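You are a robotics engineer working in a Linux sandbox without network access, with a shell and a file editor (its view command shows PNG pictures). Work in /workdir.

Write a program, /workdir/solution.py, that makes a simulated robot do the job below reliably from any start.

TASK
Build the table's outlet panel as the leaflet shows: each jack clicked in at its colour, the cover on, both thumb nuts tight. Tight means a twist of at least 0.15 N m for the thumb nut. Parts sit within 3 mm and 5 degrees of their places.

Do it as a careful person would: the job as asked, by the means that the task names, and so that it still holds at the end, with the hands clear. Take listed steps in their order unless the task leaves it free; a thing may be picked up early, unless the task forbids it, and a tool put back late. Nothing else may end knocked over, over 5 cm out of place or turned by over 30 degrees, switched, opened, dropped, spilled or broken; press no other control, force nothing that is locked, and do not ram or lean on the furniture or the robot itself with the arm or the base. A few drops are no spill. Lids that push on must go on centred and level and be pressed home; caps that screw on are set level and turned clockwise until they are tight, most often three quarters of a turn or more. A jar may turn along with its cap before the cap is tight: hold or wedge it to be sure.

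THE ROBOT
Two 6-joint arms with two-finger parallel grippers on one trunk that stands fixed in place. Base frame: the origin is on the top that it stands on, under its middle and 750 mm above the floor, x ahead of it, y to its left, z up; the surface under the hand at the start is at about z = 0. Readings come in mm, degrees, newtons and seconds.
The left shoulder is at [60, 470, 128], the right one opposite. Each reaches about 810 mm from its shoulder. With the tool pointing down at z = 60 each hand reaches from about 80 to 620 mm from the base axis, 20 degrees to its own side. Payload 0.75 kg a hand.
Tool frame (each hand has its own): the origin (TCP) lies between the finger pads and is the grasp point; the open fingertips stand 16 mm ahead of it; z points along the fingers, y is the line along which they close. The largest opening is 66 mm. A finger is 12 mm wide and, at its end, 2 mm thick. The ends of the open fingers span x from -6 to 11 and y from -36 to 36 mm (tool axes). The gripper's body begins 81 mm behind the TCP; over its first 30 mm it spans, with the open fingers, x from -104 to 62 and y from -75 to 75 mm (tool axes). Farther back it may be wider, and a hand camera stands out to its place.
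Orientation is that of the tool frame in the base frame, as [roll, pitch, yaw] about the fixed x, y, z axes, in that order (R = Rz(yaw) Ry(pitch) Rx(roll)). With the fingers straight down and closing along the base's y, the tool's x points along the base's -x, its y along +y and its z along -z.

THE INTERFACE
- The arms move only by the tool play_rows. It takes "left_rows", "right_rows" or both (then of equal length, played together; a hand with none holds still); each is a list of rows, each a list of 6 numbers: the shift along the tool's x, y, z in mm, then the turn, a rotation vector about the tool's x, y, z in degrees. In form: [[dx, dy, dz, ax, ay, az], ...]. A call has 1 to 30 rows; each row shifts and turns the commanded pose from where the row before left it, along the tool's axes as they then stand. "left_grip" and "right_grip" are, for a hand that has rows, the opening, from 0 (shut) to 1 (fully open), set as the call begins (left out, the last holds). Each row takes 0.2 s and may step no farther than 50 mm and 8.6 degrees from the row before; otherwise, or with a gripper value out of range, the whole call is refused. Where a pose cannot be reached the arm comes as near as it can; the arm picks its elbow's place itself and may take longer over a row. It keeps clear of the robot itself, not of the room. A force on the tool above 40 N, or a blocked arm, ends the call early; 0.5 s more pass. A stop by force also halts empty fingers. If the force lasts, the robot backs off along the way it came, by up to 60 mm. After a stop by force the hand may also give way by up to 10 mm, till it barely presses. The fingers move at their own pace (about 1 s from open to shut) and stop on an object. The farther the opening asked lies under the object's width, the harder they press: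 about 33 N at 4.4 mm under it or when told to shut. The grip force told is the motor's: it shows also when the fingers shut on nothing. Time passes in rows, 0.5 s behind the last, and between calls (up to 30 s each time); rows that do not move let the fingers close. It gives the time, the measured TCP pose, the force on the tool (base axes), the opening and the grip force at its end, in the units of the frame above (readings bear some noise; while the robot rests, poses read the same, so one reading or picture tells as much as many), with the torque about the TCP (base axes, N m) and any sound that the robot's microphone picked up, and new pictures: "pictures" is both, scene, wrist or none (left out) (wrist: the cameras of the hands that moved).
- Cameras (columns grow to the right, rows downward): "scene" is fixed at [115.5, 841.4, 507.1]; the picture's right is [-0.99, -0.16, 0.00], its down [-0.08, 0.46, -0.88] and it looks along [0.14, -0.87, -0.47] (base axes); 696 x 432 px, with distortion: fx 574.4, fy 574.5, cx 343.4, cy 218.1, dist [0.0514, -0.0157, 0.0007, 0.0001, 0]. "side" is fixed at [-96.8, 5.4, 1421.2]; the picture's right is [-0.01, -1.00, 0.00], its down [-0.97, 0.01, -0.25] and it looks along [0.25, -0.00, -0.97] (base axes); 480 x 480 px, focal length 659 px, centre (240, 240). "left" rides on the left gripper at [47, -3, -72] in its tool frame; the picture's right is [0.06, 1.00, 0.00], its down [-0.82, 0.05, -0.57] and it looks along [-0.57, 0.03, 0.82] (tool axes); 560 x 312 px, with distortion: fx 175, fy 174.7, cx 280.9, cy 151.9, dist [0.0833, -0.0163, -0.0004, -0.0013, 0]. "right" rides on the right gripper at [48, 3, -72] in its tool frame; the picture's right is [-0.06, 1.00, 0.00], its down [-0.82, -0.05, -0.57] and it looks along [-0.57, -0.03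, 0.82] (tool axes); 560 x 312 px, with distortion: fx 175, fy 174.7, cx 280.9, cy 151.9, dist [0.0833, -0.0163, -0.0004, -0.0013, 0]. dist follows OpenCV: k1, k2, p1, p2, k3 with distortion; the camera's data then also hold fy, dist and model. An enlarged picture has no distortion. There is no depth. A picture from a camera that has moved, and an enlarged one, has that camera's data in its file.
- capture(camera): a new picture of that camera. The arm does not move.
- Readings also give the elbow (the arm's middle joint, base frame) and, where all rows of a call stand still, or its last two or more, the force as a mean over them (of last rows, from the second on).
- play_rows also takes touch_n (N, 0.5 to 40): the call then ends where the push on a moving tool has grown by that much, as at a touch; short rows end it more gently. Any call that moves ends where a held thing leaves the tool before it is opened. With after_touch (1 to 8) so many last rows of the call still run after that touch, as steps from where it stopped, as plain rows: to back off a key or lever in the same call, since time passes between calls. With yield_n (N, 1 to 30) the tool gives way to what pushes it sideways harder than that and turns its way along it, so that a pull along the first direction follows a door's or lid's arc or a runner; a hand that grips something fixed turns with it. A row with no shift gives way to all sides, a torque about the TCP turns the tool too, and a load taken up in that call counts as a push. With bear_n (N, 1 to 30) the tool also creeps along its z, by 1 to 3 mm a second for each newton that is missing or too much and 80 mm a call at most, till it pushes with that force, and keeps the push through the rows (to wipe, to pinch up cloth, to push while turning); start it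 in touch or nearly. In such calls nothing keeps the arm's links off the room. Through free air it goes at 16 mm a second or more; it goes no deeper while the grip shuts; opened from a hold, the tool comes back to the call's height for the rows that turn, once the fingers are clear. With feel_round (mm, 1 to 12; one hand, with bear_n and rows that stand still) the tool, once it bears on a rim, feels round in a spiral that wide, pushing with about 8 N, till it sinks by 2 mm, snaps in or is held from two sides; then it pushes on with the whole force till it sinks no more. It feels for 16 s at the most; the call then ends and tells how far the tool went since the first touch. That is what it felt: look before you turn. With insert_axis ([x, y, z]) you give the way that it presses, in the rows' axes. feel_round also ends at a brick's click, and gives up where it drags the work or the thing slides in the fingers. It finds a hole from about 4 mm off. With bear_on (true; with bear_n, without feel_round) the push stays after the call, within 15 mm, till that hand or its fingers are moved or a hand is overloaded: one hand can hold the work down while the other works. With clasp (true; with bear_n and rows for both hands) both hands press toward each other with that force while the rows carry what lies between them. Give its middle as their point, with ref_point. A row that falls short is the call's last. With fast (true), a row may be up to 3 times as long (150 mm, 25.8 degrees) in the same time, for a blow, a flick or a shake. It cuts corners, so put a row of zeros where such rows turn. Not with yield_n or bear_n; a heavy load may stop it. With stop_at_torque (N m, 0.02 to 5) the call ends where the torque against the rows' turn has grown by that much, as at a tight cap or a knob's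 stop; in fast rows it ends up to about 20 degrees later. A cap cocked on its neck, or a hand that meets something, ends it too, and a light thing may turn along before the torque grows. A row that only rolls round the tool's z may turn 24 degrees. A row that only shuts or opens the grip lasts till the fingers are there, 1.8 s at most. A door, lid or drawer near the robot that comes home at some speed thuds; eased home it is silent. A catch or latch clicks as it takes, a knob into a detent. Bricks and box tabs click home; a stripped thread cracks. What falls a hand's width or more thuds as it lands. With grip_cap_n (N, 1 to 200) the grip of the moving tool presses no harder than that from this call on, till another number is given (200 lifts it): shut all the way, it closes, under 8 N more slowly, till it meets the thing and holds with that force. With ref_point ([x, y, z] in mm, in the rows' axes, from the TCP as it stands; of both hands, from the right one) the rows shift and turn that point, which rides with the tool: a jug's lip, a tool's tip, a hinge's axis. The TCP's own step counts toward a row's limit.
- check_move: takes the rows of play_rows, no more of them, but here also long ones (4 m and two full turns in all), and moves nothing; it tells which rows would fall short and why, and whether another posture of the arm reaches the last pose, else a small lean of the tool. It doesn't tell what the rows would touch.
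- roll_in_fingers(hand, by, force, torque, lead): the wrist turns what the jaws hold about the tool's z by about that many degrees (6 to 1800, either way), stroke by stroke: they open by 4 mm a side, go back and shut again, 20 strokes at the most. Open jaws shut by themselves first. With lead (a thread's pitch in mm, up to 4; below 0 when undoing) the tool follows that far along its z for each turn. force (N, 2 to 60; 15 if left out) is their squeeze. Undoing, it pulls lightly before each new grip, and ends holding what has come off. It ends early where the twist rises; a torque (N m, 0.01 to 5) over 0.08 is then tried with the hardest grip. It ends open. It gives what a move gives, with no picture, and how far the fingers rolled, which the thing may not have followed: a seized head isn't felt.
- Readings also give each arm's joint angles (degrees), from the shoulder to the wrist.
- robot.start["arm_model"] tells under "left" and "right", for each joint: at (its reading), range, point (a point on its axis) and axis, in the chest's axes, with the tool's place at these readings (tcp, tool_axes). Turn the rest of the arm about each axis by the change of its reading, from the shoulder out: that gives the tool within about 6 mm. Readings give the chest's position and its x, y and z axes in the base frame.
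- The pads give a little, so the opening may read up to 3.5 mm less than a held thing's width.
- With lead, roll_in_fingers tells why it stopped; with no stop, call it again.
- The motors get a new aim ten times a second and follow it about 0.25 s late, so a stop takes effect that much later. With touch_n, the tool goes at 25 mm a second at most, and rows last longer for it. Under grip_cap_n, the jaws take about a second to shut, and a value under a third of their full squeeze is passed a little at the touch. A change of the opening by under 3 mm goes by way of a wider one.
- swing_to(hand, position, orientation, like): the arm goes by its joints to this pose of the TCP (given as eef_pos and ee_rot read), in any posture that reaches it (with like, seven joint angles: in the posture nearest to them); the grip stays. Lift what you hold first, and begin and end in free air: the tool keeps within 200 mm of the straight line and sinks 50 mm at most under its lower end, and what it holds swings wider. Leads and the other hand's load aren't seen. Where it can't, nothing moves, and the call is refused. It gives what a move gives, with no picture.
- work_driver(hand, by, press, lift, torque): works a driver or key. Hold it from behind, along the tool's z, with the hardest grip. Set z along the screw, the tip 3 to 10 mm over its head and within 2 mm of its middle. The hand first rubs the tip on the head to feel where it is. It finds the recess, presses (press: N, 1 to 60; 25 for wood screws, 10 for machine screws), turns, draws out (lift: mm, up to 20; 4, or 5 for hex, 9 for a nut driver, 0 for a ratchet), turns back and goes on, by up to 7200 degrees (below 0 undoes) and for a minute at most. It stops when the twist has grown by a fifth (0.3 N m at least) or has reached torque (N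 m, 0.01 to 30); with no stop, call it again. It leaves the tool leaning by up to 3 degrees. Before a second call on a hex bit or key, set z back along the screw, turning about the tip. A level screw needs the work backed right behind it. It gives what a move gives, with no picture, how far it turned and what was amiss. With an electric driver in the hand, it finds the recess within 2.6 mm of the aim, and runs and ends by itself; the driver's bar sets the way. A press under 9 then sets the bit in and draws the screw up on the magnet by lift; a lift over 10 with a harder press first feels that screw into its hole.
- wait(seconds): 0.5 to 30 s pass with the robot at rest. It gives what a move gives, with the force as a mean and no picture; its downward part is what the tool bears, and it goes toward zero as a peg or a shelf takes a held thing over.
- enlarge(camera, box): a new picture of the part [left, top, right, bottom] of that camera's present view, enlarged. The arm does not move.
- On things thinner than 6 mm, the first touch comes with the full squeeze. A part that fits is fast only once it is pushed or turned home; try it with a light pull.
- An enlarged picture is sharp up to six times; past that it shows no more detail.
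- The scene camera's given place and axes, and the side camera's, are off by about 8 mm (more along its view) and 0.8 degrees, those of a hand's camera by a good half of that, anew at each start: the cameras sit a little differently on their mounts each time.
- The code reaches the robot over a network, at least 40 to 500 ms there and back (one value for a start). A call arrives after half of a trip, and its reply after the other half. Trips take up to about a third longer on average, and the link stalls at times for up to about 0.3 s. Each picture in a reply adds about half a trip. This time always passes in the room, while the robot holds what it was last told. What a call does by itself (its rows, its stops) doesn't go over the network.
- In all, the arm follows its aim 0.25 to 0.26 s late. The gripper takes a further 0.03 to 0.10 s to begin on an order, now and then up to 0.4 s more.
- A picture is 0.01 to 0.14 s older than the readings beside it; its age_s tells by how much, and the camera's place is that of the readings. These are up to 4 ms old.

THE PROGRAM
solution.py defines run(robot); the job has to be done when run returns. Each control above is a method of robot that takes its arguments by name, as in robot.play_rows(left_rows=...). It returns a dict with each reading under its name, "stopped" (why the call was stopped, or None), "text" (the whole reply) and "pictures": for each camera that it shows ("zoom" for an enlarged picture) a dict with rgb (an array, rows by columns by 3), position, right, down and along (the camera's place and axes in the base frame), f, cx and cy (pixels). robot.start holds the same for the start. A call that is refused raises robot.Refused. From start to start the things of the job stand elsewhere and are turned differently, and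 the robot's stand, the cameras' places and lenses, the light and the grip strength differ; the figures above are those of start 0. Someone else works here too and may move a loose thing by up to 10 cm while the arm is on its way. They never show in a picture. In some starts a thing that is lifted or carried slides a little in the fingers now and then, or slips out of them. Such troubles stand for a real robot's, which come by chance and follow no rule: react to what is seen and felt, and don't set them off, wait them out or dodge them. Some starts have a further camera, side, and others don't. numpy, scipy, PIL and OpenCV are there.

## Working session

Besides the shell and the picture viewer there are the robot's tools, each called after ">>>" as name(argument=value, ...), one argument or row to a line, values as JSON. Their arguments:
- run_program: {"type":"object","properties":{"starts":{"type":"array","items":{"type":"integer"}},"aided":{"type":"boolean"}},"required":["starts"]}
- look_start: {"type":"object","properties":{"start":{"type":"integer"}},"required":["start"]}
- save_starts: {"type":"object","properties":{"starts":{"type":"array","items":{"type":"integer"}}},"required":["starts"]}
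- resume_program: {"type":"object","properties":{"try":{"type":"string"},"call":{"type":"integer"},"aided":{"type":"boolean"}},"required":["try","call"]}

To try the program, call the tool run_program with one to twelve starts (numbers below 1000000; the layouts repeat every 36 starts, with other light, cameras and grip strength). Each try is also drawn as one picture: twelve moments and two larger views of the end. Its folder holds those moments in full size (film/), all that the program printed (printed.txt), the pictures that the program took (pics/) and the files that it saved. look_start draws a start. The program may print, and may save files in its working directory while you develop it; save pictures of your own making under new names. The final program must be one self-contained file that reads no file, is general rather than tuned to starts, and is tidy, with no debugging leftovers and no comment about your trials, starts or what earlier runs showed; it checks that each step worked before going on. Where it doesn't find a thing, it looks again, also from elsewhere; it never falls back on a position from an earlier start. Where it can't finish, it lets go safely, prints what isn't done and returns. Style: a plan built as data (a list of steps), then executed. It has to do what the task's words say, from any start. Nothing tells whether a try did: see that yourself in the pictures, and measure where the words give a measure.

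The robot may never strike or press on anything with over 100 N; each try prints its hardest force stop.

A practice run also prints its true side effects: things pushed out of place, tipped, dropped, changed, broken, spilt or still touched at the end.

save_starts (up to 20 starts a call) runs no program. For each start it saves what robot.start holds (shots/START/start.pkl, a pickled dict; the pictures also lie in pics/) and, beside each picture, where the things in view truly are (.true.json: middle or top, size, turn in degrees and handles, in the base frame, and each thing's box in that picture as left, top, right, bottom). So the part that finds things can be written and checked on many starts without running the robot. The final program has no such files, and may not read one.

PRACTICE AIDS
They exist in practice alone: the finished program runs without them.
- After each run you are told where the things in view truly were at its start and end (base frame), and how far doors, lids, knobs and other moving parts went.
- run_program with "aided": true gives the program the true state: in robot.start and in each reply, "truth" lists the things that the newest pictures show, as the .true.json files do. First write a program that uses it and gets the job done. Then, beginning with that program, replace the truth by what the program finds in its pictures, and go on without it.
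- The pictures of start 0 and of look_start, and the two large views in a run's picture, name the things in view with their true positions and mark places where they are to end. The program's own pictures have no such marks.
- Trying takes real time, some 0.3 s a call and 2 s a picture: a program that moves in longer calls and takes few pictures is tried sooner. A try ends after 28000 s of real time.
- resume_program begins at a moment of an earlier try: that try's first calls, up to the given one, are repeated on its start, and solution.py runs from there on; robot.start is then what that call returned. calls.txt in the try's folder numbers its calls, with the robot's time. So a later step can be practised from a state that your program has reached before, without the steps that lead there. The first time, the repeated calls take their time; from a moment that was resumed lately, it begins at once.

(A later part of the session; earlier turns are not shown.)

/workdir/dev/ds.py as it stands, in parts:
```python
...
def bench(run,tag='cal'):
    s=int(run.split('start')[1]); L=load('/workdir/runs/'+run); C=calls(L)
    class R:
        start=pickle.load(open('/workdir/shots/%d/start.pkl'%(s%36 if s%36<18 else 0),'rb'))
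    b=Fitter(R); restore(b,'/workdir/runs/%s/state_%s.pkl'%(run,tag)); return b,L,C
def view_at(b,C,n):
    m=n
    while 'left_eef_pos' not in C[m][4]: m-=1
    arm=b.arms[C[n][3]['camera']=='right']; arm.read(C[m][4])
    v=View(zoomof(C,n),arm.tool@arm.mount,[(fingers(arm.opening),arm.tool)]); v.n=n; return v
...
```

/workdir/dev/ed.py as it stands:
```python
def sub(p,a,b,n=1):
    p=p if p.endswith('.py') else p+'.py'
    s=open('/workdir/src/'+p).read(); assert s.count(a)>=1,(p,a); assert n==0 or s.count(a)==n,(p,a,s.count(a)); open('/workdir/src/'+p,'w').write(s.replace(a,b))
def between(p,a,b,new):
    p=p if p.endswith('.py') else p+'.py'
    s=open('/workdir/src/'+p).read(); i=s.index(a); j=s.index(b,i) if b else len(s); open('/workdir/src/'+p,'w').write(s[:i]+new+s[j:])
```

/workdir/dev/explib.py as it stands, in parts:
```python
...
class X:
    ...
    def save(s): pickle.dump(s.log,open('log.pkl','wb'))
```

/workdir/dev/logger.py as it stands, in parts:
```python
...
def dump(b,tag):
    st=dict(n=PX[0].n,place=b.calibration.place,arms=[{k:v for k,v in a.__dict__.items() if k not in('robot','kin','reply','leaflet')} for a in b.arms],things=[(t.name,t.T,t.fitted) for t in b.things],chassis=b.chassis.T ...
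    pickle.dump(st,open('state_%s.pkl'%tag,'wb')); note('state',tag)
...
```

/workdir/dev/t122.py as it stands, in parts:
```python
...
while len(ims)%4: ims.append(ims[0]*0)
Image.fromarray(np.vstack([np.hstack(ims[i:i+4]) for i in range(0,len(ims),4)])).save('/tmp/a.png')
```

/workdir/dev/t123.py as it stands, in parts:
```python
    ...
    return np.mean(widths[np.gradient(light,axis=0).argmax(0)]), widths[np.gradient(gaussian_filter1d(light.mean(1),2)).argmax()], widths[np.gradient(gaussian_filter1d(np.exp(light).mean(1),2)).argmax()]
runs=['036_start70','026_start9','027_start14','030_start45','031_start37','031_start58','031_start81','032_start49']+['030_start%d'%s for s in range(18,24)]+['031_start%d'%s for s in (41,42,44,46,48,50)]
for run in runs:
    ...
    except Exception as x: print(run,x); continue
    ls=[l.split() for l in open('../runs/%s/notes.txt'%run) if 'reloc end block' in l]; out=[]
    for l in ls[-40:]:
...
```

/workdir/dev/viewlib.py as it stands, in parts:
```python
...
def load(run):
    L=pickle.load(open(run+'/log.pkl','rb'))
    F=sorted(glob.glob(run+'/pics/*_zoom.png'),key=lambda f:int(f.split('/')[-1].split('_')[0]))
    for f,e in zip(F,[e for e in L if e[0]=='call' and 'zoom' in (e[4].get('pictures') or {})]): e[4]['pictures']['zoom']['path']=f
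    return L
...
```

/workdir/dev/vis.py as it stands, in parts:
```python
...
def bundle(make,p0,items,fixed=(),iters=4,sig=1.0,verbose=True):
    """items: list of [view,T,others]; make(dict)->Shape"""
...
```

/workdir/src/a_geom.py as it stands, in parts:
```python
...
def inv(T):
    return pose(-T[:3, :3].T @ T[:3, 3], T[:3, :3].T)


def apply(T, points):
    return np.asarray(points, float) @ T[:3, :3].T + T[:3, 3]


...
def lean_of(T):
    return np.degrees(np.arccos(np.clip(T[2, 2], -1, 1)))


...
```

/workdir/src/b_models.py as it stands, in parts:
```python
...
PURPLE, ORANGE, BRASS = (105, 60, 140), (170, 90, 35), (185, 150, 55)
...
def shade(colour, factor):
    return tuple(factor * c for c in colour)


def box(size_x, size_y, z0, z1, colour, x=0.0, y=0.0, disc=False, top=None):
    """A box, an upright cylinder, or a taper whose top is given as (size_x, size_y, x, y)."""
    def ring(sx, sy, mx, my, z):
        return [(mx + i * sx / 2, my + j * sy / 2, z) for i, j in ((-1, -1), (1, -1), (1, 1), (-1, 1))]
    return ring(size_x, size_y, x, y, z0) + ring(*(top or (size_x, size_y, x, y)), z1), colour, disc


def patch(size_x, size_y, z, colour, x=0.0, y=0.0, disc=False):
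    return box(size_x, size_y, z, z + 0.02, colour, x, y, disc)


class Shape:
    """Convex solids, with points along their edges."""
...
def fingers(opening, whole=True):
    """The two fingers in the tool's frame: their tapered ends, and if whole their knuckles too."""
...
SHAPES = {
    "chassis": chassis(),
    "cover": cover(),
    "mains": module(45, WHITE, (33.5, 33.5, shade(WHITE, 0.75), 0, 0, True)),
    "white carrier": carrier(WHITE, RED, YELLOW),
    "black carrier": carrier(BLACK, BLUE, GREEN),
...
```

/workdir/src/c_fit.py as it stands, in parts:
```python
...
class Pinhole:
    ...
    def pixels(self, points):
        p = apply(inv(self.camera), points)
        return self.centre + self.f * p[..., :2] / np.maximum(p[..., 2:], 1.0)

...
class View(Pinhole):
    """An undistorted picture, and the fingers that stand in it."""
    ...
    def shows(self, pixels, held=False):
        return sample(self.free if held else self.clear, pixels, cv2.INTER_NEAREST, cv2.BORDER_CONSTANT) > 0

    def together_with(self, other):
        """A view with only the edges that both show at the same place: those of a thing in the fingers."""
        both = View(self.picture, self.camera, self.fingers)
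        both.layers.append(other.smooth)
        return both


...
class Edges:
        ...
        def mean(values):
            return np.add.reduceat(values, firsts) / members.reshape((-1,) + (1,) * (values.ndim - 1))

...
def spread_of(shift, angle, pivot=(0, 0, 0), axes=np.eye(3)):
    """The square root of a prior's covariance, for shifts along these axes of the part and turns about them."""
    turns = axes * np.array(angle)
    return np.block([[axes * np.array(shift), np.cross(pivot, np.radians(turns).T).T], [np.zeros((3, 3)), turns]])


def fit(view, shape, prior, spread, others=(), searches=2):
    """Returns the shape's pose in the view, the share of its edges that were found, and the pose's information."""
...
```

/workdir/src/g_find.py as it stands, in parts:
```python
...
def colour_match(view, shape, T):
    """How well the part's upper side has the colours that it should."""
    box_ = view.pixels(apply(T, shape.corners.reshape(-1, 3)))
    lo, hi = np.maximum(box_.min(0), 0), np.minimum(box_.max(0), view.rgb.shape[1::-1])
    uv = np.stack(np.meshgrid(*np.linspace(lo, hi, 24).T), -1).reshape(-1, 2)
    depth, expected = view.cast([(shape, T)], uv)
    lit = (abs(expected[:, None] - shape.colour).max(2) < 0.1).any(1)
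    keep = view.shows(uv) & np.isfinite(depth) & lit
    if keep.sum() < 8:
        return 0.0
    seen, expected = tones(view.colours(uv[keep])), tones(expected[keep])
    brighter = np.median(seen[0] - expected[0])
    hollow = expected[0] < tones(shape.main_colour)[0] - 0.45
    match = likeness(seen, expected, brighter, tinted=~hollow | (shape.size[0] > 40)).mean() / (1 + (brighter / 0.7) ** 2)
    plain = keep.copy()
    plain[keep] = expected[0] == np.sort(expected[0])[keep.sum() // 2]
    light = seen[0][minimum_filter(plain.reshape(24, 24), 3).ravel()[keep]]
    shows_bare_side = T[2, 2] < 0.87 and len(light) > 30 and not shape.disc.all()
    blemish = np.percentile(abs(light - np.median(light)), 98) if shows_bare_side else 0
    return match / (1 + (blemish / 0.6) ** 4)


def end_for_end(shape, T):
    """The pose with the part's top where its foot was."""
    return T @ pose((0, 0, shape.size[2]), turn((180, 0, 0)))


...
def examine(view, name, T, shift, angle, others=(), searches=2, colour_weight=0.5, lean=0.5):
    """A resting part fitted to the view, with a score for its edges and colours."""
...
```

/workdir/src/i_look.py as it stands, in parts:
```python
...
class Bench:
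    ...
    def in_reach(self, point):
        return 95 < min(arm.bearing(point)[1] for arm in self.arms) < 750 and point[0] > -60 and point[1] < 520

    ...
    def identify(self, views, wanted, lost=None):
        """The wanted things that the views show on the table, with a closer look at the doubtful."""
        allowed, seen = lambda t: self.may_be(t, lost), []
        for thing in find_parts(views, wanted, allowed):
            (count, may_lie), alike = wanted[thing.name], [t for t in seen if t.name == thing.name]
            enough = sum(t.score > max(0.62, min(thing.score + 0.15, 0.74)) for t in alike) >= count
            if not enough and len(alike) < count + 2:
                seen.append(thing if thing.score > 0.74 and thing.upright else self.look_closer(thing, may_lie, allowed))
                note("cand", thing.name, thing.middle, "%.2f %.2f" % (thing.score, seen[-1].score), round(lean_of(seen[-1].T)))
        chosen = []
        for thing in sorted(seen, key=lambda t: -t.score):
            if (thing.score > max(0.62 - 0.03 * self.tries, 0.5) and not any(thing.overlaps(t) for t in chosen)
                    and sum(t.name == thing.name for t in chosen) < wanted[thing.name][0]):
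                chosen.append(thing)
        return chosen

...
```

```bash
cd /workdir; for s in 63 64 65 66 67 71; do echo == $s; grep -E "FLIP|ROUTE nut|TROUBLE|ENDS|fallen|GAVE" runs/037_start$s/notes.txt | cut -c1-110; done
```

```text
== 63
133 174 FLIP 0 0.0 90.0
156 211 FLIP 1 90.0 90.0
159 221 FLIPFAIL the nut is not where it was expected
162 225 FLIPPED 90.0
184 255 fallen nut [169.8   4.4  11.5] 0.94 0.94 0.68 75 True
184 255 ROUTE nut left -5 24.1 7 False [166.4   6.3] lean 75 90 
226 326 fallen nut [168.4  -6.2  13.7] 0.75 0.88 0.52 90 True
251 343 fallen nut [-50.4  62.6  79.2] 0.47 0.20 0.65 123 False
261 357 fallen nut [ -53.1 -131.9   12. ] 0.41 0.24 0.57 83 True
264 363 TROUBLE the right arm was stopped: out of reach
295 412 fallen nut [170.3  -4.8  13.9] 0.84 0.89 0.72 92 True
298 418 TROUBLE the nut is not where it was expected
331 468 fallen nut [169.6  -6.1  14.5] 0.85 0.86 0.68 91 True
334 474 TROUBLE the nut is not where it was expected
363 520 fallen nut [168.9  -5.9  14.1] 0.85 0.88 0.70 88 True
365 528 TROUBLE the nut is not where it was expected
398 582 fallen nut [169.5  -5.3  14.6] 0.86 0.87 0.70 91 True
401 588 TROUBLE the nut is not where it was expected
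432 636 fallen nut [169.4  -5.2  14.7] 0.84 0.87 0.67 91 True
435 642 TROUBLE the nut is not where it was expected
464 688 fallen nut [170.   -5.8  14.2] 0.85 0.88 0.68 91 True
467 694 TROUBLE the nut is not where it was expected
500 743 fallen nut [169.2  -5.1  15. ] 0.84 0.88 0.68 91 True
503 749 TROUBLE the nut is not where it was expected
534 797 fallen nut [170.1  -4.8  14.3] 0.85 0.86 0.74 91 True
537 803 TROUBLE the nut is not where it was expected
537 803 GAVEUP 16 the nut could not be fitted
== 64
175 221 FLIP 0 0.0 90.0
194 249 FLIP 1 90.0 90.0
196 253 FLIPFAIL the nut is not where it was expected
199 258 FLIPPED 90.0
222 298 fallen nut [168.5   0.   13.1] 0.75 0.75 0.79 96 True
227 313 TROUBLE the nut is not where it was expected
259 362 fallen nut [168.1  -0.5  14.5] 0.79 0.76 0.80 100 True
259 362 ROUTE nut right -10 24.1 -1 False [162.7   0. ] lean 100 90 
303 441 fallen nut [170.7  -1.3  13.3] 0.80 0.78 0.84 93 True
305 448 TROUBLE the nut is not where it was expected
338 503 fallen nut [172.2  -0.9  10.5] 0.81 0.78 0.60 88 True
341 509 TROUBLE the nut is not where it was expected
372 558 fallen nut [170.8  -1.9  14. ] 0.82 0.77 0.84 92 True
374 566 TROUBLE the nut is not where it was expected
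407 621 fallen nut [171.   -1.2  12.6] 0.82 0.77 0.88 92 True
409 629 TROUBLE the nut is not where it was expected
442 682 fallen nut [173.1  -1.8  10.3] 0.81 0.79 0.68 36 True
442 682 ROUTE nut left -26 24.1 3 False [170.   0.] lean 36 0 
486 752 fallen nut [172.    0.3  11.6] 0.67 0.75 0.61 100 True
486 752 ROUTE nut right -10 24.1 -3 False [166.4 -26.3] lean 100 90 
488 767 TROUBLE the nut is not where it was expected
519 820 fallen nut [171.9  -0.6  16.1] 0.70 0.76 0.76 82 True
521 828 TROUBLE the nut is not where it was expected
552 879 fallen nut [170.6   1.3  11.5] 0.80 0.75 0.77 93 True
555 893 TROUBLE the nut is not where it was expected
587 942 fallen nut [170.2   2.3   9.3] 0.68 0.75 0.70 92 True
592 957 TROUBLE the nut is not where it was expected
592 957 GAVEUP 17 the nut could not be fitted
== 65
171 230 FLIP 0 0.0 90.0
192 263 FLIP 1 90.0 90.0
196 278 FLIPFAIL the nut is not where it was expected
199 282 FLIPPED 90.0
225 323 fallen nut [170.9   4.5  11.5] 0.81 0.76 0.61 101 True
225 323 ROUTE nut left -11 24.1 4 False [166.4   6.3] lean 101 90 
267 404 fallen nut [176.3   1.1  16.9] 1.01 0.81 0.77 91 True
273 423 TROUBLE the nut is not where it was expected
312 491 fallen nut [176.1   2.2  14.1] 0.90 0.79 0.87 93 True
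316 508 TROUBLE the nut is not where it was expected
357 578 fallen nut [176.   -0.6  10.2] 0.89 0.79 0.67 76 True
357 578 ROUTE nut right -14 24.1 0 False [186.4   6.3] lean 76 90 
361 599 TROUBLE the nut is not where it was expected
394 657 fallen nut [176.6   2.2  13.5] 0.90 0.79 0.83 93 True
398 674 TROUBLE the nut is not where it was expected
437 741 fallen nut [176.6   2.1  12.8] 0.90 0.79 0.68 92 True
441 758 TROUBLE the nut is not where it was expected
482 828 fallen nut [176.5   2.5  13.5] 0.90 0.79 0.84 93 True
486 845 TROUBLE the nut is not where it was expected
523 910 fallen nut [176.8   1.9  12.3] 0.90 0.80 0.70 91 True
541 919 TROUBLE it found no way there; nothing moved
576 978 fallen nut [176.2   2.3  13.8] 0.90 0.79 0.85 93 True
580 995 TROUBLE the nut is not where it was expected
619 1062 fallen nut [176.7   2.4  13.6] 0.91 0.79 0.68 90 True
623 1079 TROUBLE the nut is not where it was expected
623 1079 GAVEUP 16 the nut could not be fitted
== 66
184 239 FLIP 0 0.0 90.0
204 276 FLIP 1 90.0 180.0
211 290 FLIPFAIL the nut is not where it was expected
214 296 FLIPPED 90.0
237 334 fallen nut [229.5  -1.5  16.7] 0.90 0.82 0.71 91 True
239 340 TROUBLE the nut is not where it was expected
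272 394 fallen nut [229.6  -1.8  17.1] 0.80 0.81 0.72 92 True
274 399 TROUBLE the nut is not where it was expected
307 454 fallen nut [229.5  -1.4  16.7] 0.78 0.81 0.71 91 True
309 460 TROUBLE the nut is not where it was expected
338 509 fallen nut [229.5  -1.8  16.7] 0.78 0.80 0.73 91 True
340 515 TROUBLE the nut is not where it was expected
373 570 fallen nut [229.5  -1.9  17.4] 0.81 0.81 0.71 91 True
375 576 TROUBLE the nut is not where it was expected
404 628 fallen nut [229.8   0.7  15.8] 0.79 0.80 0.79 90 True
407 640 TROUBLE the nut is not where it was expected
435 692 fallen nut [229.5  -1.6  17.4] 0.78 0.82 0.75 91 True
437 698 TROUBLE the nut is not where it was expected
470 753 fallen nut [229.6  -1.3  16.6] 0.81 0.81 0.72 91 True
472 759 TROUBLE the nut is not where it was expected
507 816 fallen nut [229.9   1.   15.3] 0.80 0.80 0.83 90 True
510 828 TROUBLE the nut is not where it was expected
510 828 GAVEUP 17 the nut could not be fitted
== 67
185 256 FLIP 0 0.0 90.0
206 294 FLIPPED 90.0
229 337 fallen nut [174.8  -4.6  13.7] 0.75 0.78 0.66 92 True
232 345 TROUBLE the nut is not where it was expected
265 398 fallen nut [170.4  -5.1  14.4] 0.85 0.77 0.89 93 True
267 406 TROUBLE the nut is not where it was expected
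298 461 fallen nut [170.4  -5.   13.7] 0.85 0.79 0.82 92 True
300 469 TROUBLE the nut is not where it was expected
331 523 fallen nut [170.4  -3.8  12.1] 0.84 0.80 0.78 93 True
333 531 TROUBLE the nut is not where it was expected
368 592 fallen nut [170.7  -4.8  13.6] 0.83 0.78 0.83 92 True
370 600 TROUBLE the nut is not where it was expected
401 656 fallen nut [171.5  -5.1  14.7] 0.84 0.77 0.72 79 True
401 656 ROUTE nut right -19 24.1 -7 False [166.4   6.3] lean 79 90 
403 670 TROUBLE the nut is not where it was expected
434 725 fallen nut [169.6  -1.3   9.3] 0.84 0.78 0.59 81 True
441 735 fallen nut [172.7  -2.5   9.5] 0.48 0.84 0.61 86 True
444 743 TROUBLE the nut is not where it was expected
475 796 fallen nut [172.   -4.8  13.9] 0.85 0.78 0.73 81 True
475 796 ROUTE nut left -9 24.1 -21 False [166.4   6.3] lean 81 90 
515 866 fallen nut [168.4  -2.6  11.5] 0.97 0.86 0.71 88 True
517 873 TROUBLE the nut is not where it was expected
552 931 fallen nut [170.4   2.3  13.8] 0.89 0.82 0.58 78 True
564 948 fallen nut [-53.  151.8  24.3] 0.41 0.25 0.62 95 True
564 948 ROUTE nut left -8 24.1 -6 False [162.7   0. ] lean 78 90 
568 961 TROUBLE the nut is not where it was expected
568 961 GAVEUP 16 the nut could not be fitted
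== 71
167 267 FLIP 0 0.0 0.0
193 313 FLIP 1 0.0 90.0
215 369 FLIP 2 90.0 90.0
217 374 FLIPFAIL the nut is not where it was expected
220 380 FLIPPED 90.0
243 430 fallen nut [169.9 -10.7  11. ] 0.85 0.82 0.67 77 True
260 466 ROUTE nut left -13 24.1 7 False [166.4 -13.7] lean 77 90 
302 550 fallen nut [166.6 -16.8  16.7] 0.82 0.83 0.73 91 True
305 557 TROUBLE the nut is not where it was expected
336 617 fallen nut [166.  -14.9  15.5] 0.85 0.84 0.77 91 True
362 668 TROUBLE the nut is not where it was expected
395 730 fallen nut [166.7 -16.6  16.4] 0.84 0.84 0.75 91 True
419 777 TROUBLE the nut is not where it was expected
448 834 fallen nut [165.3 -13.5   5.3] 0.84 0.76 0.58 98 False
466 857 fallen nut [-46.2 127.6  11.9] 0.48 0.21 0.43 47 True
577 1019 fallen nut [166.5 -16.4  16.8] 0.75 0.83 0.74 91 True
599 1062 TROUBLE the nut is not where it was expected
630 1120 fallen nut [166.7 -16.8  16.3] 0.84 0.84 0.78 92 True
650 1160 TROUBLE the nut is not where it was expected
683 1221 fallen nut [167.1 -16.8   5. ] 0.83 0.76 0.60 54 True
689 1236 GAVEUP 17 cap
    yield self.identify_fallen(near + wider, thing) if near + wider else []
  File "solution.py", line 1556, in identify_fallen
```

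```bash
cd /workdir/dev; cat > t124.py <<'E'
from ds import *
ims=[]; data=[]
for s in (63,64,65,66,67,71):
    run='037_start%d'%s; b,L,C=bench(run,'15'); ls=[l.split() for l in open('../runs/%s/notes.txt'%run)]
    n0=[int(l[0]) for l in ls if len(l)>4 and l[2]=='FLIP' and l[4]=='90.0' or l[2:3]==['FLIPPED']][0]
    F={}
    for e in L:
        if e[0]=='fit' and e[2]=='nut' and e[1]>n0: F.setdefault(e[1],e)
    k=0
    for l in ls:
        if l[2:4]==['reloc','nut'] and int(l[0])>n0:
            n=int(l[0]); e=F[n]; v=view_at(b,C,n); T=e[5][0]
            data.append((s,n,v.picture,v.camera,b.arms[C[n][3]['camera']=='right'].opening,b.arms[C[n][3]['camera']=='right'].tool,e[4],T))
            if k<5:
                print(s,n,l[4],'%.2f %.2f'%(e[5][1],colour_match(v,SHAPES['nut'],T)),end=' | ')
                x,y=v.pixels(apply(T,(0,0,7))).astype(int); im=(255*(v.rgb/255.)**.7).astype(np.uint8)
                im=np.pad(im,((55,55),(55,55),(0,0)))[y:y+110,x:x+110]; im=cv2.resize(im,(220,220),interpolation=cv2.INTER_CUBIC); cv2.putText(im,'%d %d'%(s,n),(5,20),0,.6,(255,255,0),2); ims.append(im); k+=1
    print()
pickle.dump(data,open('/tmp/lying.pkl','wb')); print(len(data))
Image.fromarray(np.vstack([np.hstack(ims[i:i+5]) for i in range(0,30,5)])).save('/tmp/a.png')
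E
python3 t124.py; tail -14 ../runs/037_start67/notes.txt | cut -c1-200; sed -n '/def move/,/def facing/p' ../src/e_arm.py
```

```text
63 159 0.00 0.83 0.00 | 63 187 0.66 0.66 0.00 | 63 189 0.74 0.74 0.00 | 63 191 0.54 0.54 0.00 | 63 273 0.00 0.73 0.00 | 
64 196 0.00 0.78 0.00 | 64 227 0.00 0.72 0.00 | 64 236 0.00 0.88 0.00 | 64 261 0.66 0.66 0.00 | 64 263 0.57 0.57 0.00 | 
65 196 0.00 0.83 0.00 | 65 228 0.69 0.69 0.00 | 65 230 0.65 0.65 0.00 | 65 232 0.62 0.62 0.00 | 65 273 0.00 0.66 0.00 | 
66 211 0.00 0.90 0.00 | 66 239 0.00 0.66 0.00 | 66 248 0.00 0.71 0.00 | 66 274 0.00 0.59 0.00 | 66 283 0.00 0.74 0.00 | 
67 232 0.00 0.65 0.00 | 67 241 0.00 0.68 0.00 | 67 267 0.00 0.60 0.00 | 67 276 0.00 0.77 0.00 | 67 300 0.00 0.75 0.00 | 
71 217 0.00 0.76 0.00 | 71 265 0.53 0.53 0.00 | 71 267 0.54 0.54 0.00 | 71 269 0.46 0.46 0.00 | 71 305 0.00 0.64 0.00 | 
105
491 829 set [-0.6  1.7 -0.1 -0.2 -0.  -0. ]
515 866 fallen nut [168.4  -2.6  11.5] 0.97 0.86 0.71 88 True
517 873 reloc nut 0.00 [ 0.9 -0.1 -0.8  0.  -0.7 -0. ]
517 873 TROUBLE the nut is not where it was expected
524 883 panel ['0.73', '0.73'] [-0.4 -0.4 -0.6  0.3  0.1  0.1]
526 888 reloc nut 0.00 [ 0.4  1.   0.   0.1  1.3 -0. ]
533 894 cand nut [169.5  -4.3   9.5] 0.39 0.29 180
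552 931 fallen nut [170.4   2.3  13.8] 0.89 0.82 0.58 78 True
564 948 fallen nut [-53.  151.8  24.3] 0.41 0.25 0.62 95 True
564 948 ROUTE nut left -8 24.1 -6 False [162.7   0. ] lean 78 90 
568 961 reloc nut 0.00 [0. 0. 0. 0. 0. 0.]
568 961 TROUBLE the nut is not where it was expected
568 961 GAVEUP 16 the nut could not be fitted
578 972 state 16
    def move(self, T, pace=8, **options):
        return self.follow((self.joints_for(T, self.wish[5]), pace), **options)

    def ease(self):
        """Aims at where the tool is, so that it neither pushes nor pulls."""
        self.wish, self.way = self.q.copy(), np.zeros(6)
        self.follow((self.q, 5))

    def lift(self):
        """Straight up from where the tool is, slowly at first."""
        slow = self.above(self.q, self.tool[2, 3] + 20)
        return self.follow((slow, 5), (self.above(self.q, self.tool[2, 3] + 50), 15))

    def must(self, stopped):
        if stopped:
            raise Trouble(f"the {self.hand} arm was stopped: {stopped}")

    def park(self):
        self.travel(self.joints_for(pose(self.kin.shoulder + (280, 0, 60), down(0))), opening=FULL_OPENING, may_fall_short=True)

    def lose_aim(self):
        self.aim, self.wish, self.synced = self.q.copy(), self.q.copy(), False

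    def sync(self):
        """Tells the robot the aim outright, after calls that moved it by themselves."""
        T = self.kin.tool(self.aim)
        self.read(self.robot.swing_to(hand=self.hand, position=T[:3, 3].tolist(), like=self.reply[self.hand + "_joint angles"],
                                      orientation=Rotation.from_matrix(T[:3, :3]).as_euler("xyz", degrees=True).tolist()))
        self.synced, self.fresh, self.rows_played, self.trim = True, True, 0, np.zeros(6)

    def picture(self, box=NEAR_BOX):
        reply = self.robot.enlarge(camera=self.hand, box=[float(b) for b in box])
        self.heard += str(reply.get("heard") or "")
        self.balances.append(white_balance(reply["pictures"]["zoom"]["rgb"]))
        picture = dict(reply["pictures"]["zoom"], balance=np.median(self.balances[:40], 0))
        return View(picture, self.tool @ self.mount, [(fingers(self.opening), self.tool)])
```

View /tmp/a.png

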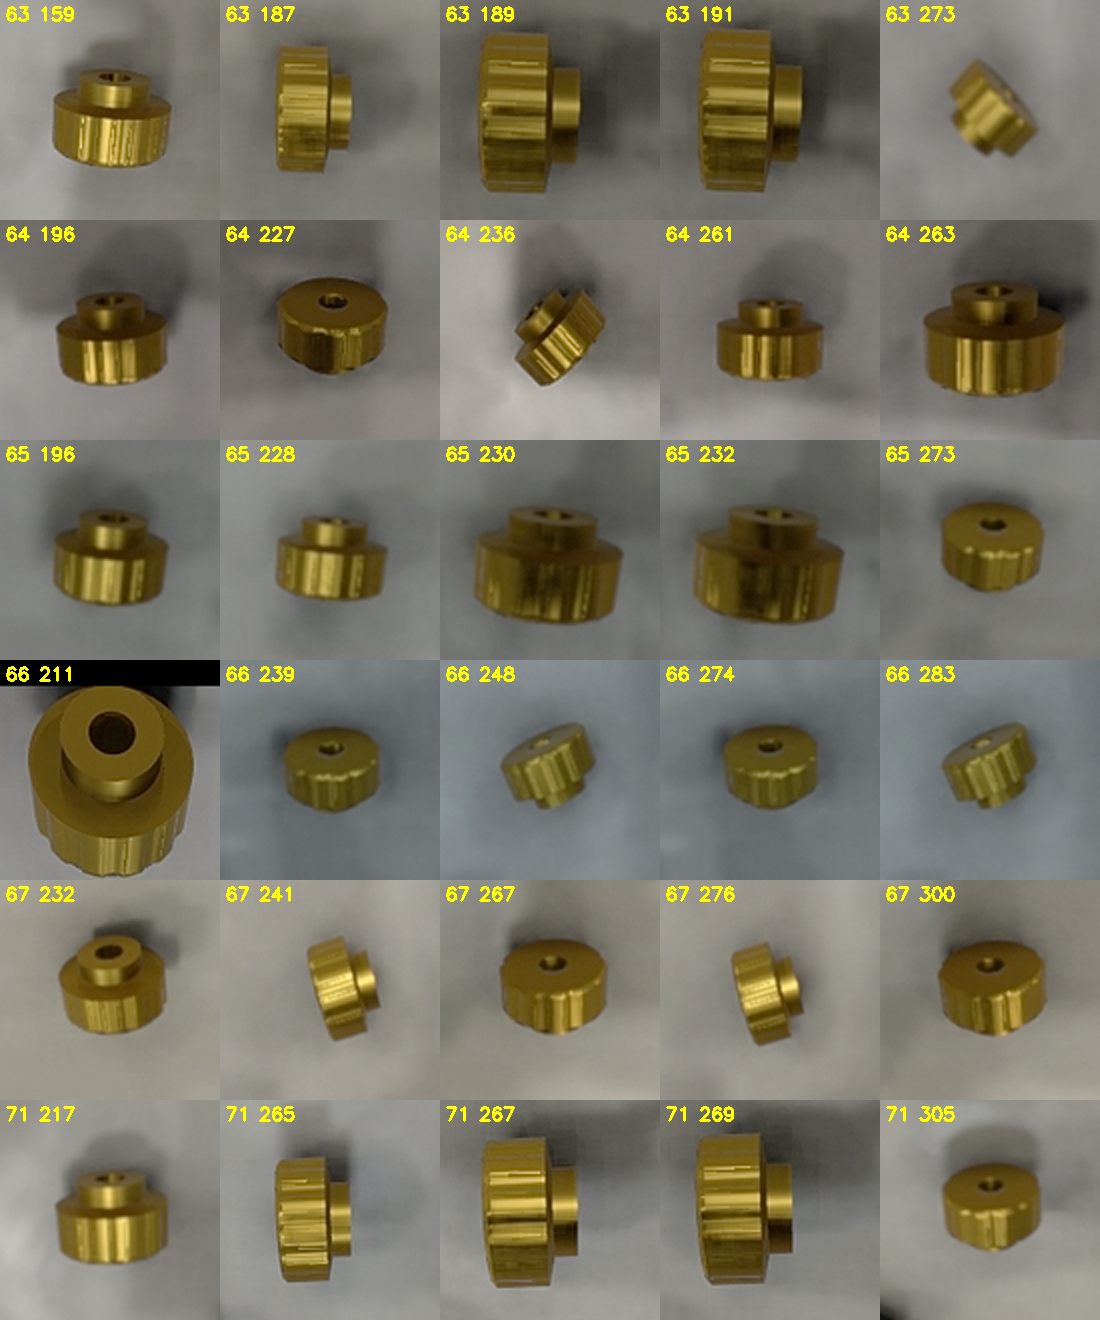

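```bash
cd /workdir/dev; cat > /tmp/e.py <<'E'
from ed import *
sub('g_find','''    keep = view.shows(uv) & np.isfinite(depth) & lit
''','''    keep = view.shows(uv) & np.isfinite(depth) & (lit | (shape.disc.all() and abs(T[2, 2]) < 0.75))
''')
sub('i_look','point[0] > -60','point[0] > -10')
E
PYTHONPATH=. python3 /tmp/e.py; cat > t125.py <<'E'
from ds import *
def make(p): return Shape([box(p['c'],p['c'],0,p['z'],shade(BRASS,0.8),disc=True),box(24.1,24.1,p['z'],14.5,BRASS,disc=True),patch(6.3,6.3,-0.02,(30,25,15),disc=True),patch(7.4,7.4,14.5,(30,25,15),disc=True)])
items=[]
for s,n,pic,cam,op,tool,prior,T in pickle.load(open('/tmp/lying.pkl','rb'))[::3]:
    v=View(pic,cam,[(fingers(op),tool)])
    T,f,_=fit(v,make(dict(c=14.3,z=5.2)),T,spread_of((2,2,2),(6,6,1),(0,0,7)),searches=3)
    if f>0.6: items.append([v,T,[]])
print(len(items)); p=bundle(make,dict(c=14.3,z=5.2),items,iters=4)
for z in (3.5,4.5,p['z']):
    sh=SHAPES['nut']=make(dict(c=14.3,z=z))
    print(z,np.percentile([examine(v,'nut',T,2,2,colour_weight=0).score for v,T,_ in items],(0,25,50,75)),'reversed',np.percentile([examine(v,'nut',end_for_end(sh,T),2,2,colour_weight=0).score for v,T,_ in items],(25,50,75,100)),'colour',np.percentile([colour_match(v,sh,T) for v,T,_ in items],(0,25,50,75)))
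print([round(lean_of(T)) for _,T,_ in items])
# upright: resting and held
A,B=make(dict(c=14.3,z=3.5)),make(dict(c=14.3,z=p['z'])); rest=[];held=[]
for run in ['036_start%d'%s for s in range(63,68)]+['031_start%d'%s for s in (41,42,44,46,48)]:
    b,L,C=bench(run,'cal'); ls=[l.split() for l in open('../runs/%s/notes.txt'%run)]; F={}
    for e in L:
        if e[0]=='fit' and e[2]=='nut': F.setdefault(e[1],e)
    for l in ls:
        if not l[0].isdigit() or int(l[0]) not in F: continue
        n=int(l[0]); e=F[n]
        if l[2]=='reloc': v=view_at(b,C,n); out=rest
        elif l[2]=='wide':
            m=n-1
            while C[m][2]!='enlarge': m-=1
            far=view_at(b,C,m); v=view_at(b,C,n).together_with(far); out=held
        else: continue
        (Ta,fa,_),(Tb,fb,_)=[fit(v,s,e[4],e[6],(),e[9]) for s in (A,B)]
        out.append([fa,fb,*(inv(v.fingers[0][1])[:3,:3]@(Tb-Ta)[:3,3])])
for o in (rest,held): print(len(o),np.mean(o,0),np.std(o,0))
E
python3 t125.py; cat > /tmp/t.py <<'E'
from ds import *
b,L,C=bench('037_start67','cal')
for n in range(553,590):
    if n in C:
        e=C[n]; r=e[4]; print(n,e[2],[k[:5] for k in e[3]],r.get('left_eef_pos'),r.get('left_joint angles'),(r.get('stopped') or '')[:60])
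print(C[580][4]['text'][:700])
E
PYTHONPATH=. python3 /tmp/t.py;  sed -n '/def follow/,/def move/p' ../src/e_arm.py
```

```text
31
rms 0.34 c=14.19(0.10) z=4.80(0.05)
3.5 [0.65 0.7  0.74 0.79] reversed [0.49 0.55 0.68 0.78] colour [0.32 0.49 0.59 0.7 ]
4.5 [0.65 0.76 0.8  0.82] reversed [0.53 0.59 0.62 0.74] colour [0.32 0.49 0.59 0.7 ]
4.795497062137546 [0.65 0.76 0.81 0.85] reversed [0.52 0.57 0.62 0.76] colour [0.32 0.49 0.59 0.7 ]
[90, 91, 88, 91, 93, 90, 90, 90, 91, 90, 89, 91, 89, 91, 91, 90, 91, 91, 91, 91, 89, 91, 101, 90, 90, 91, 89, 91, 90, 91, 92]
148 [ 0.81  0.79  0.18  0.   -0.28] [0.13 0.14 0.44 0.24 0.8 ]
42 [ 0.83  0.77  0.03  0.   -0.03] [0.12 0.11 0.17 0.03 0.17]
    def follow(self, *legs, opening=None, **options):
        """Plays legs of (joint angles, pace), with the aim led ahead of the joints' friction."""
        rows = []
        for goal, pace in legs:
            if np.isnan(goal).any():
                raise Trouble("a pose is out of reach")
        for goal, pace in legs:
            for q in self.between(self.wish, goal, pace):
                self.way = np.where(abs(q - self.wish) > 1e-3, np.sign(q - self.wish), self.way)
                aim = np.clip(q + self.lag(q, self.way), self.kin.low + 0.3, self.kin.high - 0.3)
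                whole = step_of(inv(self.kin.tool(self.aim)) @ self.kin.tool(aim))
                parts = int(max(norm(whole[:3]) / 48, norm(whole[3:]) / 8.3)) + 1
                stops = [self.kin.tool(s) for s in np.linspace(self.aim, aim, parts + 1)]
                rows += [step_of(inv(A) @ B).tolist() for A, B in zip(stops, stops[1:])]
                self.aim, self.wish = aim, q
        if opening is not None:
            options[self.hand + "_grip"] = float(np.clip(opening / FULL_OPENING, 0, 1))
        self.rows_played += len(rows)
        for first in range(0, len(rows), 30):
            reply = self.read(self.robot.play_rows(**{self.hand + "_rows": rows[first:first + 30]}, **options))
            if reply["stopped"] or OUT_OF_REACH in reply["text"]:
                self.lose_aim()
                return reply["stopped"] or OUT_OF_REACH
        return None

    def hold_still(self, rows=1, opening=None, **options):
        if opening is not None:
            options[self.hand + "_grip"] = float(np.clip(opening / FULL_OPENING, 0, 1))
        return self.read(self.robot.play_rows(**{self.hand + "_rows": [[0.0] * 6] * rows}, **options))

    def drawn_in(self, T, pull):
        return pose(-pull * about_z(self.bearing(T[:3, 3])[0])[:, 0]) @ T

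    def above(self, q, level):
        """Joint angles with the tool at least this high, drawn in toward the shoulder where it must be."""
        T = self.tool_at(q)
        if T[2, 3] >= level:
            return q
        for pull in range(0, 100, 10):
            high = self.joints_for(self.drawn_in(raised(T, level - T[2, 3]), pull), q[5])
            if high[2] > STRAIGHTEST - 6:
                break
        return high

    def detour(self, a, b):
        """The stops, nearer to the shoulder, that keep the way from a to b off the leaflet."""
        def depth(path):
            return max(self.leaflet.depth(self.tool_at(q)) for q in path)

        stops, ends = [], [(self.tool_at(q), q[5]) for q in (a, b)]
        for radius in range(500, 250, -40) if np.isfinite([a, b]).all() else ():
            if depth(self.between(*(stops or (a, b)), 40)) < max(depth((a, b)) + 3, -20):
                break
            stops = [self.joints_for(self.drawn_in(T, max(self.bearing(T[:3, 3])[1] - radius, 0)), roll) for T, roll in ends]
        return stops

    def travel(self, q, level=TRAVEL_HEIGHT + FINGER_TIP + 10, opening=None, may_fall_short=False):
        """Up, across and down."""
        up, over = self.above(self.wish, level), self.above(q, level)
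        legs = [(up, 30)] + [(stop, 45) for stop in self.detour(up, over)] + [(over, 45), (q, 30)]
        if not self.synced or self.rows_played > 60:
            stopped = self.follow(legs.pop(0))
            self.must(stopped != OUT_OF_REACH and stopped)
            self.sync()
        stopped = self.follow(*legs, opening=opening)
        self.must(not (may_fall_short and stopped == OUT_OF_REACH) and stopped)

    def settle_on(self, T, run, opening=None):
        """Comes straight down on T with every joint arriving as it did the time before, and learns from the miss."""
        goal, top, start = (self.joints_for(raised(T, rise), self.wish[5]) for rise in (0, run, run + 12))
        now = self.tool_at(self.wish)
        rise = self.joints_for(raised(now, max(0, T[2, 3] + run - now[2, 3])), self.wish[5])
        self.must(self.follow((rise, 15), (start - RUN_UP, 20), (top, 5), (goal, 8), opening=opening))
        if self.tool[2, 3] - T[2, 3] < 7:
            self.trim += (1.0 if self.fresh else 0.6) * np.clip(goal - self.q, -1.5, 1.5)
            self.fresh = False

    def move(self, T, pace=8, **options):Traceback (most recent call last):
  File "/tmp/t.py", line 1, in <module>
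    from ds import *
  File "/workdir/dev/ds.py", line 1, in <module>
    from vis import *
  File "/workdir/dev/vis.py", line 3, in <module>
    for f in sorted(glob.glob('/workdir/src/[a-y]*_*.py')): exec(compile(open(f).read().replace('self.count = len(members)','self.count = len(members); self.dbg=(keep,mean,normal)'),f,'exec'))
                                                            ~~~~^^^^^^^^^^^^^^^^^^^^^^^^^^^^^^^^^^^^^^^^^^^^^^^^^^^^^^^^^^^^^^^^^^^^^^^^^^^^^^^^^^^^^^^^^^^^^^^^^^^^^^^^^^^^^^^^^^^^^^^^^^^^^^^^
  File "/workdir/src/a_geom.py", line 10, in <module>
    import cv2
ModuleNotFoundError: No module named 'cv2'
```

```bash
cd /workdir/dev; cp /tmp/t.py t126.py; python3 t126.py; sed -n '/def facing/,$p' ../src/e_arm.py | head -30; grep -n "def may_go" -A14 ../src/e_arm.py
```

```text
553 play_rows ['right', 'right'] [335.5, 473.5, 187.4] [-0.9, -13.9, 0.0, 112.8, 0.4, 83.1, 1.2] 
554 play_rows ['left_', 'left_'] [-40.4, 163.3, 139.7] [107.6, -8.4, 0.0, 116.9, 0.9, 64.8, 0.7] 
555 enlarge ['camer', 'box'] None None 
556 play_rows ['left_', 'left_'] [-115.7, 141.8, 137.7] [118.0, 13.7, 0.0, 90.5, 0.3, 89.5, 0.7] 
557 enlarge ['camer', 'box'] None None 
558 check_move ['left_'] None None 
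559 check_move ['left_'] None None 
560 check_move ['left_'] None None 
561 check_move ['left_'] None None 
562 check_move ['left_'] None None 
563 play_rows ['left_', 'left_'] [-54.3, 133.7, 138.3] [108.5, 4.9, 0.0, 101.5, 0.6, 78.6, 0.4] 
564 enlarge ['camer', 'box'] None None 
565 play_rows ['left_'] [-54.7, 134.5, 141.5] [108.5, 4.1, 0.0, 101.8, 0.7, 78.4, 0.4] 
566 swing_to ['hand', 'posit', 'like', 'orien'] [-54.6, 134.4, 140.3] [108.5, 4.2, 0.0, 101.8, 0.7, 78.3, 0.4] 
567 play_rows ['left_', 'left_'] [-54.3, 134.6, 139.2] [108.5, 4.4, 0.0, 101.9, 0.7, 78.4, 0.4] 
568 enlarge ['camer', 'box'] None None 
569 play_rows ['left_'] [-54.2, 134.8, 139.0] [108.5, 4.4, 0.0, 101.9, 0.7, 78.4, 0.4] 
570 play_rows ['left_', 'left_'] [-54.4, 134.3, 138.7] [108.5, 4.4, 0.0, 101.9, 0.7, 78.2, 0.4] 
571 play_rows ['left_'] [-53.9, 136.3, 139.1] [108.4, 4.4, 0.0, 101.9, 0.8, 78.7, 0.3] 
572 play_rows ['left_'] [-54.0, 136.2, 139.3] [108.4, 4.4, 0.0, 101.9, 0.8, 78.7, 0.3] 
573 play_rows ['left_', 'left_'] [-54.1, 136.1, 139.4] [108.4, 4.4, 0.0, 101.9, 0.8, 78.7, 0.3] 
574 play_rows ['left_'] [-54.1, 136.0, 139.5] [108.4, 4.4, 0.0, 101.9, 0.8, 78.7, 0.3] 
575 play_rows ['left_'] [-54.1, 136.0, 139.6] [108.4, 4.4, 0.0, 101.9, 0.8, 78.7, 0.3] 
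576 swing_to ['hand', 'posit', 'like', 'orien'] [-54.4, 135.9, 138.5] [108.4, 4.6, 0.0, 101.9, 0.8, 78.7, 0.3] 
577 play_rows ['left_', 'left_'] [-53.5, 135.7, 138.1] [108.4, 4.6, 0.0, 101.9, 0.8, 78.7, 0.3] 
578 play_rows ['right', 'right'] [-53.4, 135.8, 137.9] [108.4, 4.6, 0.0, 101.9, 0.8, 78.7, 0.3] 
579 play_rows ['left_'] [-53.4, 136.0, 137.7] [108.3, 4.6, 0.0, 102.0, 0.8, 78.7, 0.3] 
580 play_rows ['left_', 'left_'] [-53.5, 136.3, 137.6] [108.3, 4.6, 0.0, 102.0, 0.8, 78.7, 0.3] 
581 play_rows ['left_'] [-53.4, 136.4, 137.5] [108.3, 4.6, 0.0, 102.0, 0.8, 78.7, 0.3] 
582 play_rows ['left_'] [-53.4, 136.5, 137.5] [108.3, 4.6, 0.0, 102.0, 0.8, 78.7, 0.3] 
583 play_rows ['left_', 'left_'] [-53.3, 136.5, 137.4] [108.3, 4.6, 0.0, 102.0, 0.8, 78.7, 0.3] 
584 play_rows ['left_'] [-53.3, 136.6, 137.4] [108.3, 4.6, 0.0, 102.0, 0.8, 78.7, 0.3] 
585 play_rows ['left_'] [-53.2, 136.7, 137.3] [108.3, 4.6, 0.0, 102.0, 0.8, 78.7, 0.3] 
586 swing_to ['hand', 'posit', 'like', 'orien'] [-53.3, 136.7, 135.6] [108.3, 4.9, 0.0, 102.1, 0.8, 78.7, 0.3] 
587 play_rows ['left_', 'left_'] [-52.8, 136.7, 135.4] [108.2, 4.9, 0.0, 102.2, 0.8, 78.7, 0.2] 
588 play_rows ['right', 'right'] [-52.8, 136.6, 135.0] [108.2, 4.9, 0.0, 102.2, 0.8, 78.7, 0.2] 
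time_s: 973.9
left_eef_pos: [-53.5, 136.3, 137.6]
left_ee_rot: [-179.3, -5.3, 72.1]
left_force: [-0.5, 0.4, 1.8]
left_mean force: [-0.1, 0.41, 1.67]
left_ft_torque: [-0.18, 0.06, 0.03]
left_opening: 64.7
left_grasp_force: 0.1
left_joint angles: [108.3, 4.6, 0.0, 102.0, 0.8, 78.7, 0.3]
left_elbow: [36.6, 389.2, 423.2]
right_eef_pos: [343.1, -469.8, 186.9]
right_ee_rot: [-178.6, 1.8, 179.6]
right_force: [2.4, -0.2, -0.9]
right_mean force: [2.89, 0.14, 0.07]
right_ft_torque: [0.0, 0.05, 0.02]
right_opening: 64.8
right_grasp_force: 0.1
right_joint angles: [1.1, -14.8, 0.0, 113.8, -1.5, 79.3, 1.7]
right_elbow: [43.2, -468.4, 429.5]
left joints allow a turn about the tool's z of: [170.0, 0.0]
ches
    def facing(self, point, distance, heading=None, slant=0):
        """Joint angles from which the camera sees the point above the fingers, as steeply as it can."""
        sight, outward = about_y(-SIGHT_LINE)[:, 2], self.bearing(point)[0]
        for lean in range(slant, 60, 5):
            R = turn(-lean * about_z(outward)[:, 1]) @ down(outward if heading is None else heading, SIGHT_LINE)
            T = pose(point - R @ (self.mount[:3, 3] + distance * sight), R)
            if self.may_go(T):
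                return self.joints_for(T)
        return None

    def lag(self, q, way):
        """How far the aim must lead each joint, against friction and weight, when it goes this way."""
        out = norm((self.kin.tool(q) @ [0, 0, -self.kin.hand, 1])[:2] - self.kin.shoulder[:2])
        weight = np.array([0, 0.15 - 0.0025 * out, -0.46, 0, -0.035, 0])
        friction = np.array([0.12, 0.0015 * out - 0.05, 0.34, 0.18, 0.185, 0.15])
        return self.trim + weight + way * friction

    def between(self, a, b, pace):
        """Joint angles on the way from a to b, round the shoulder, pace millimetres apart."""
        A, B = self.kin.tool(a), self.kin.tool(b)
        rounds = [(T[0, 3] - self.kin.shoulder[0]) + 1j * (T[1, 3] - self.kin.shoulder[1]) for T in (A, B)]
        swing = np.angle(rounds[1] / rounds[0])
        length = max(norm(B[:3, 3] - A[:3, 3]), abs(swing) * np.abs(rounds).max(),
                     5.5 * abs(b[5] - a[5] - (b[0] - a[0])), 5.5 * norm(turn_of(A[:3, :3].T @ B[:3, :3])))
        path = []
        for s in np.linspace(0, 1, int(length / pace) + 2)[1:-1]:
            at = (abs(rounds[0]) + s * (abs(rounds[1]) - abs(rounds[0]))) * np.exp(1j * (np.angle(rounds[0]) + s * swing))
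            z = (1 - s) * about_z(np.degrees(s * swing)) @ A[:3, 2] + s * about_z(np.degrees((s - 1) * swing)) @ B[:3, 2]
            x = np.cross([0, 1, 0], z)
            R = np.c_[x / norm(x), np.cross(z, x) / norm(x) / norm(z), z / norm(z)]
114:    def may_go(self, T):
115-        return self.reaches(self.joints_for(T)) and self.leaflet.depth(T) < 5 and self.keeps_clear(T)
116-
117-    def bearing(self, point):
118-        x, y = np.asarray(point[:2]) - self.kin.shoulder[:2]
119-        return np.degrees(np.arctan2(y, x)), np.hypot(x, y)
120-
121-    def facing(self, point, distance, heading=None, slant=0):
122-        """Joint angles from which the camera sees the point above the fingers, as steeply as it can."""
123-        sight, outward = about_y(-SIGHT_LINE)[:, 2], self.bearing(point)[0]
124-        for lean in range(slant, 60, 5):
125-            R = turn(-lean * about_z(outward)[:, 1]) @ down(outward if heading is None else heading, SIGHT_LINE)
126-            T = pose(point - R @ (self.mount[:3, 3] + distance * sight), R)
127-            if self.may_go(T):
128-                return self.joints_for(T)
```

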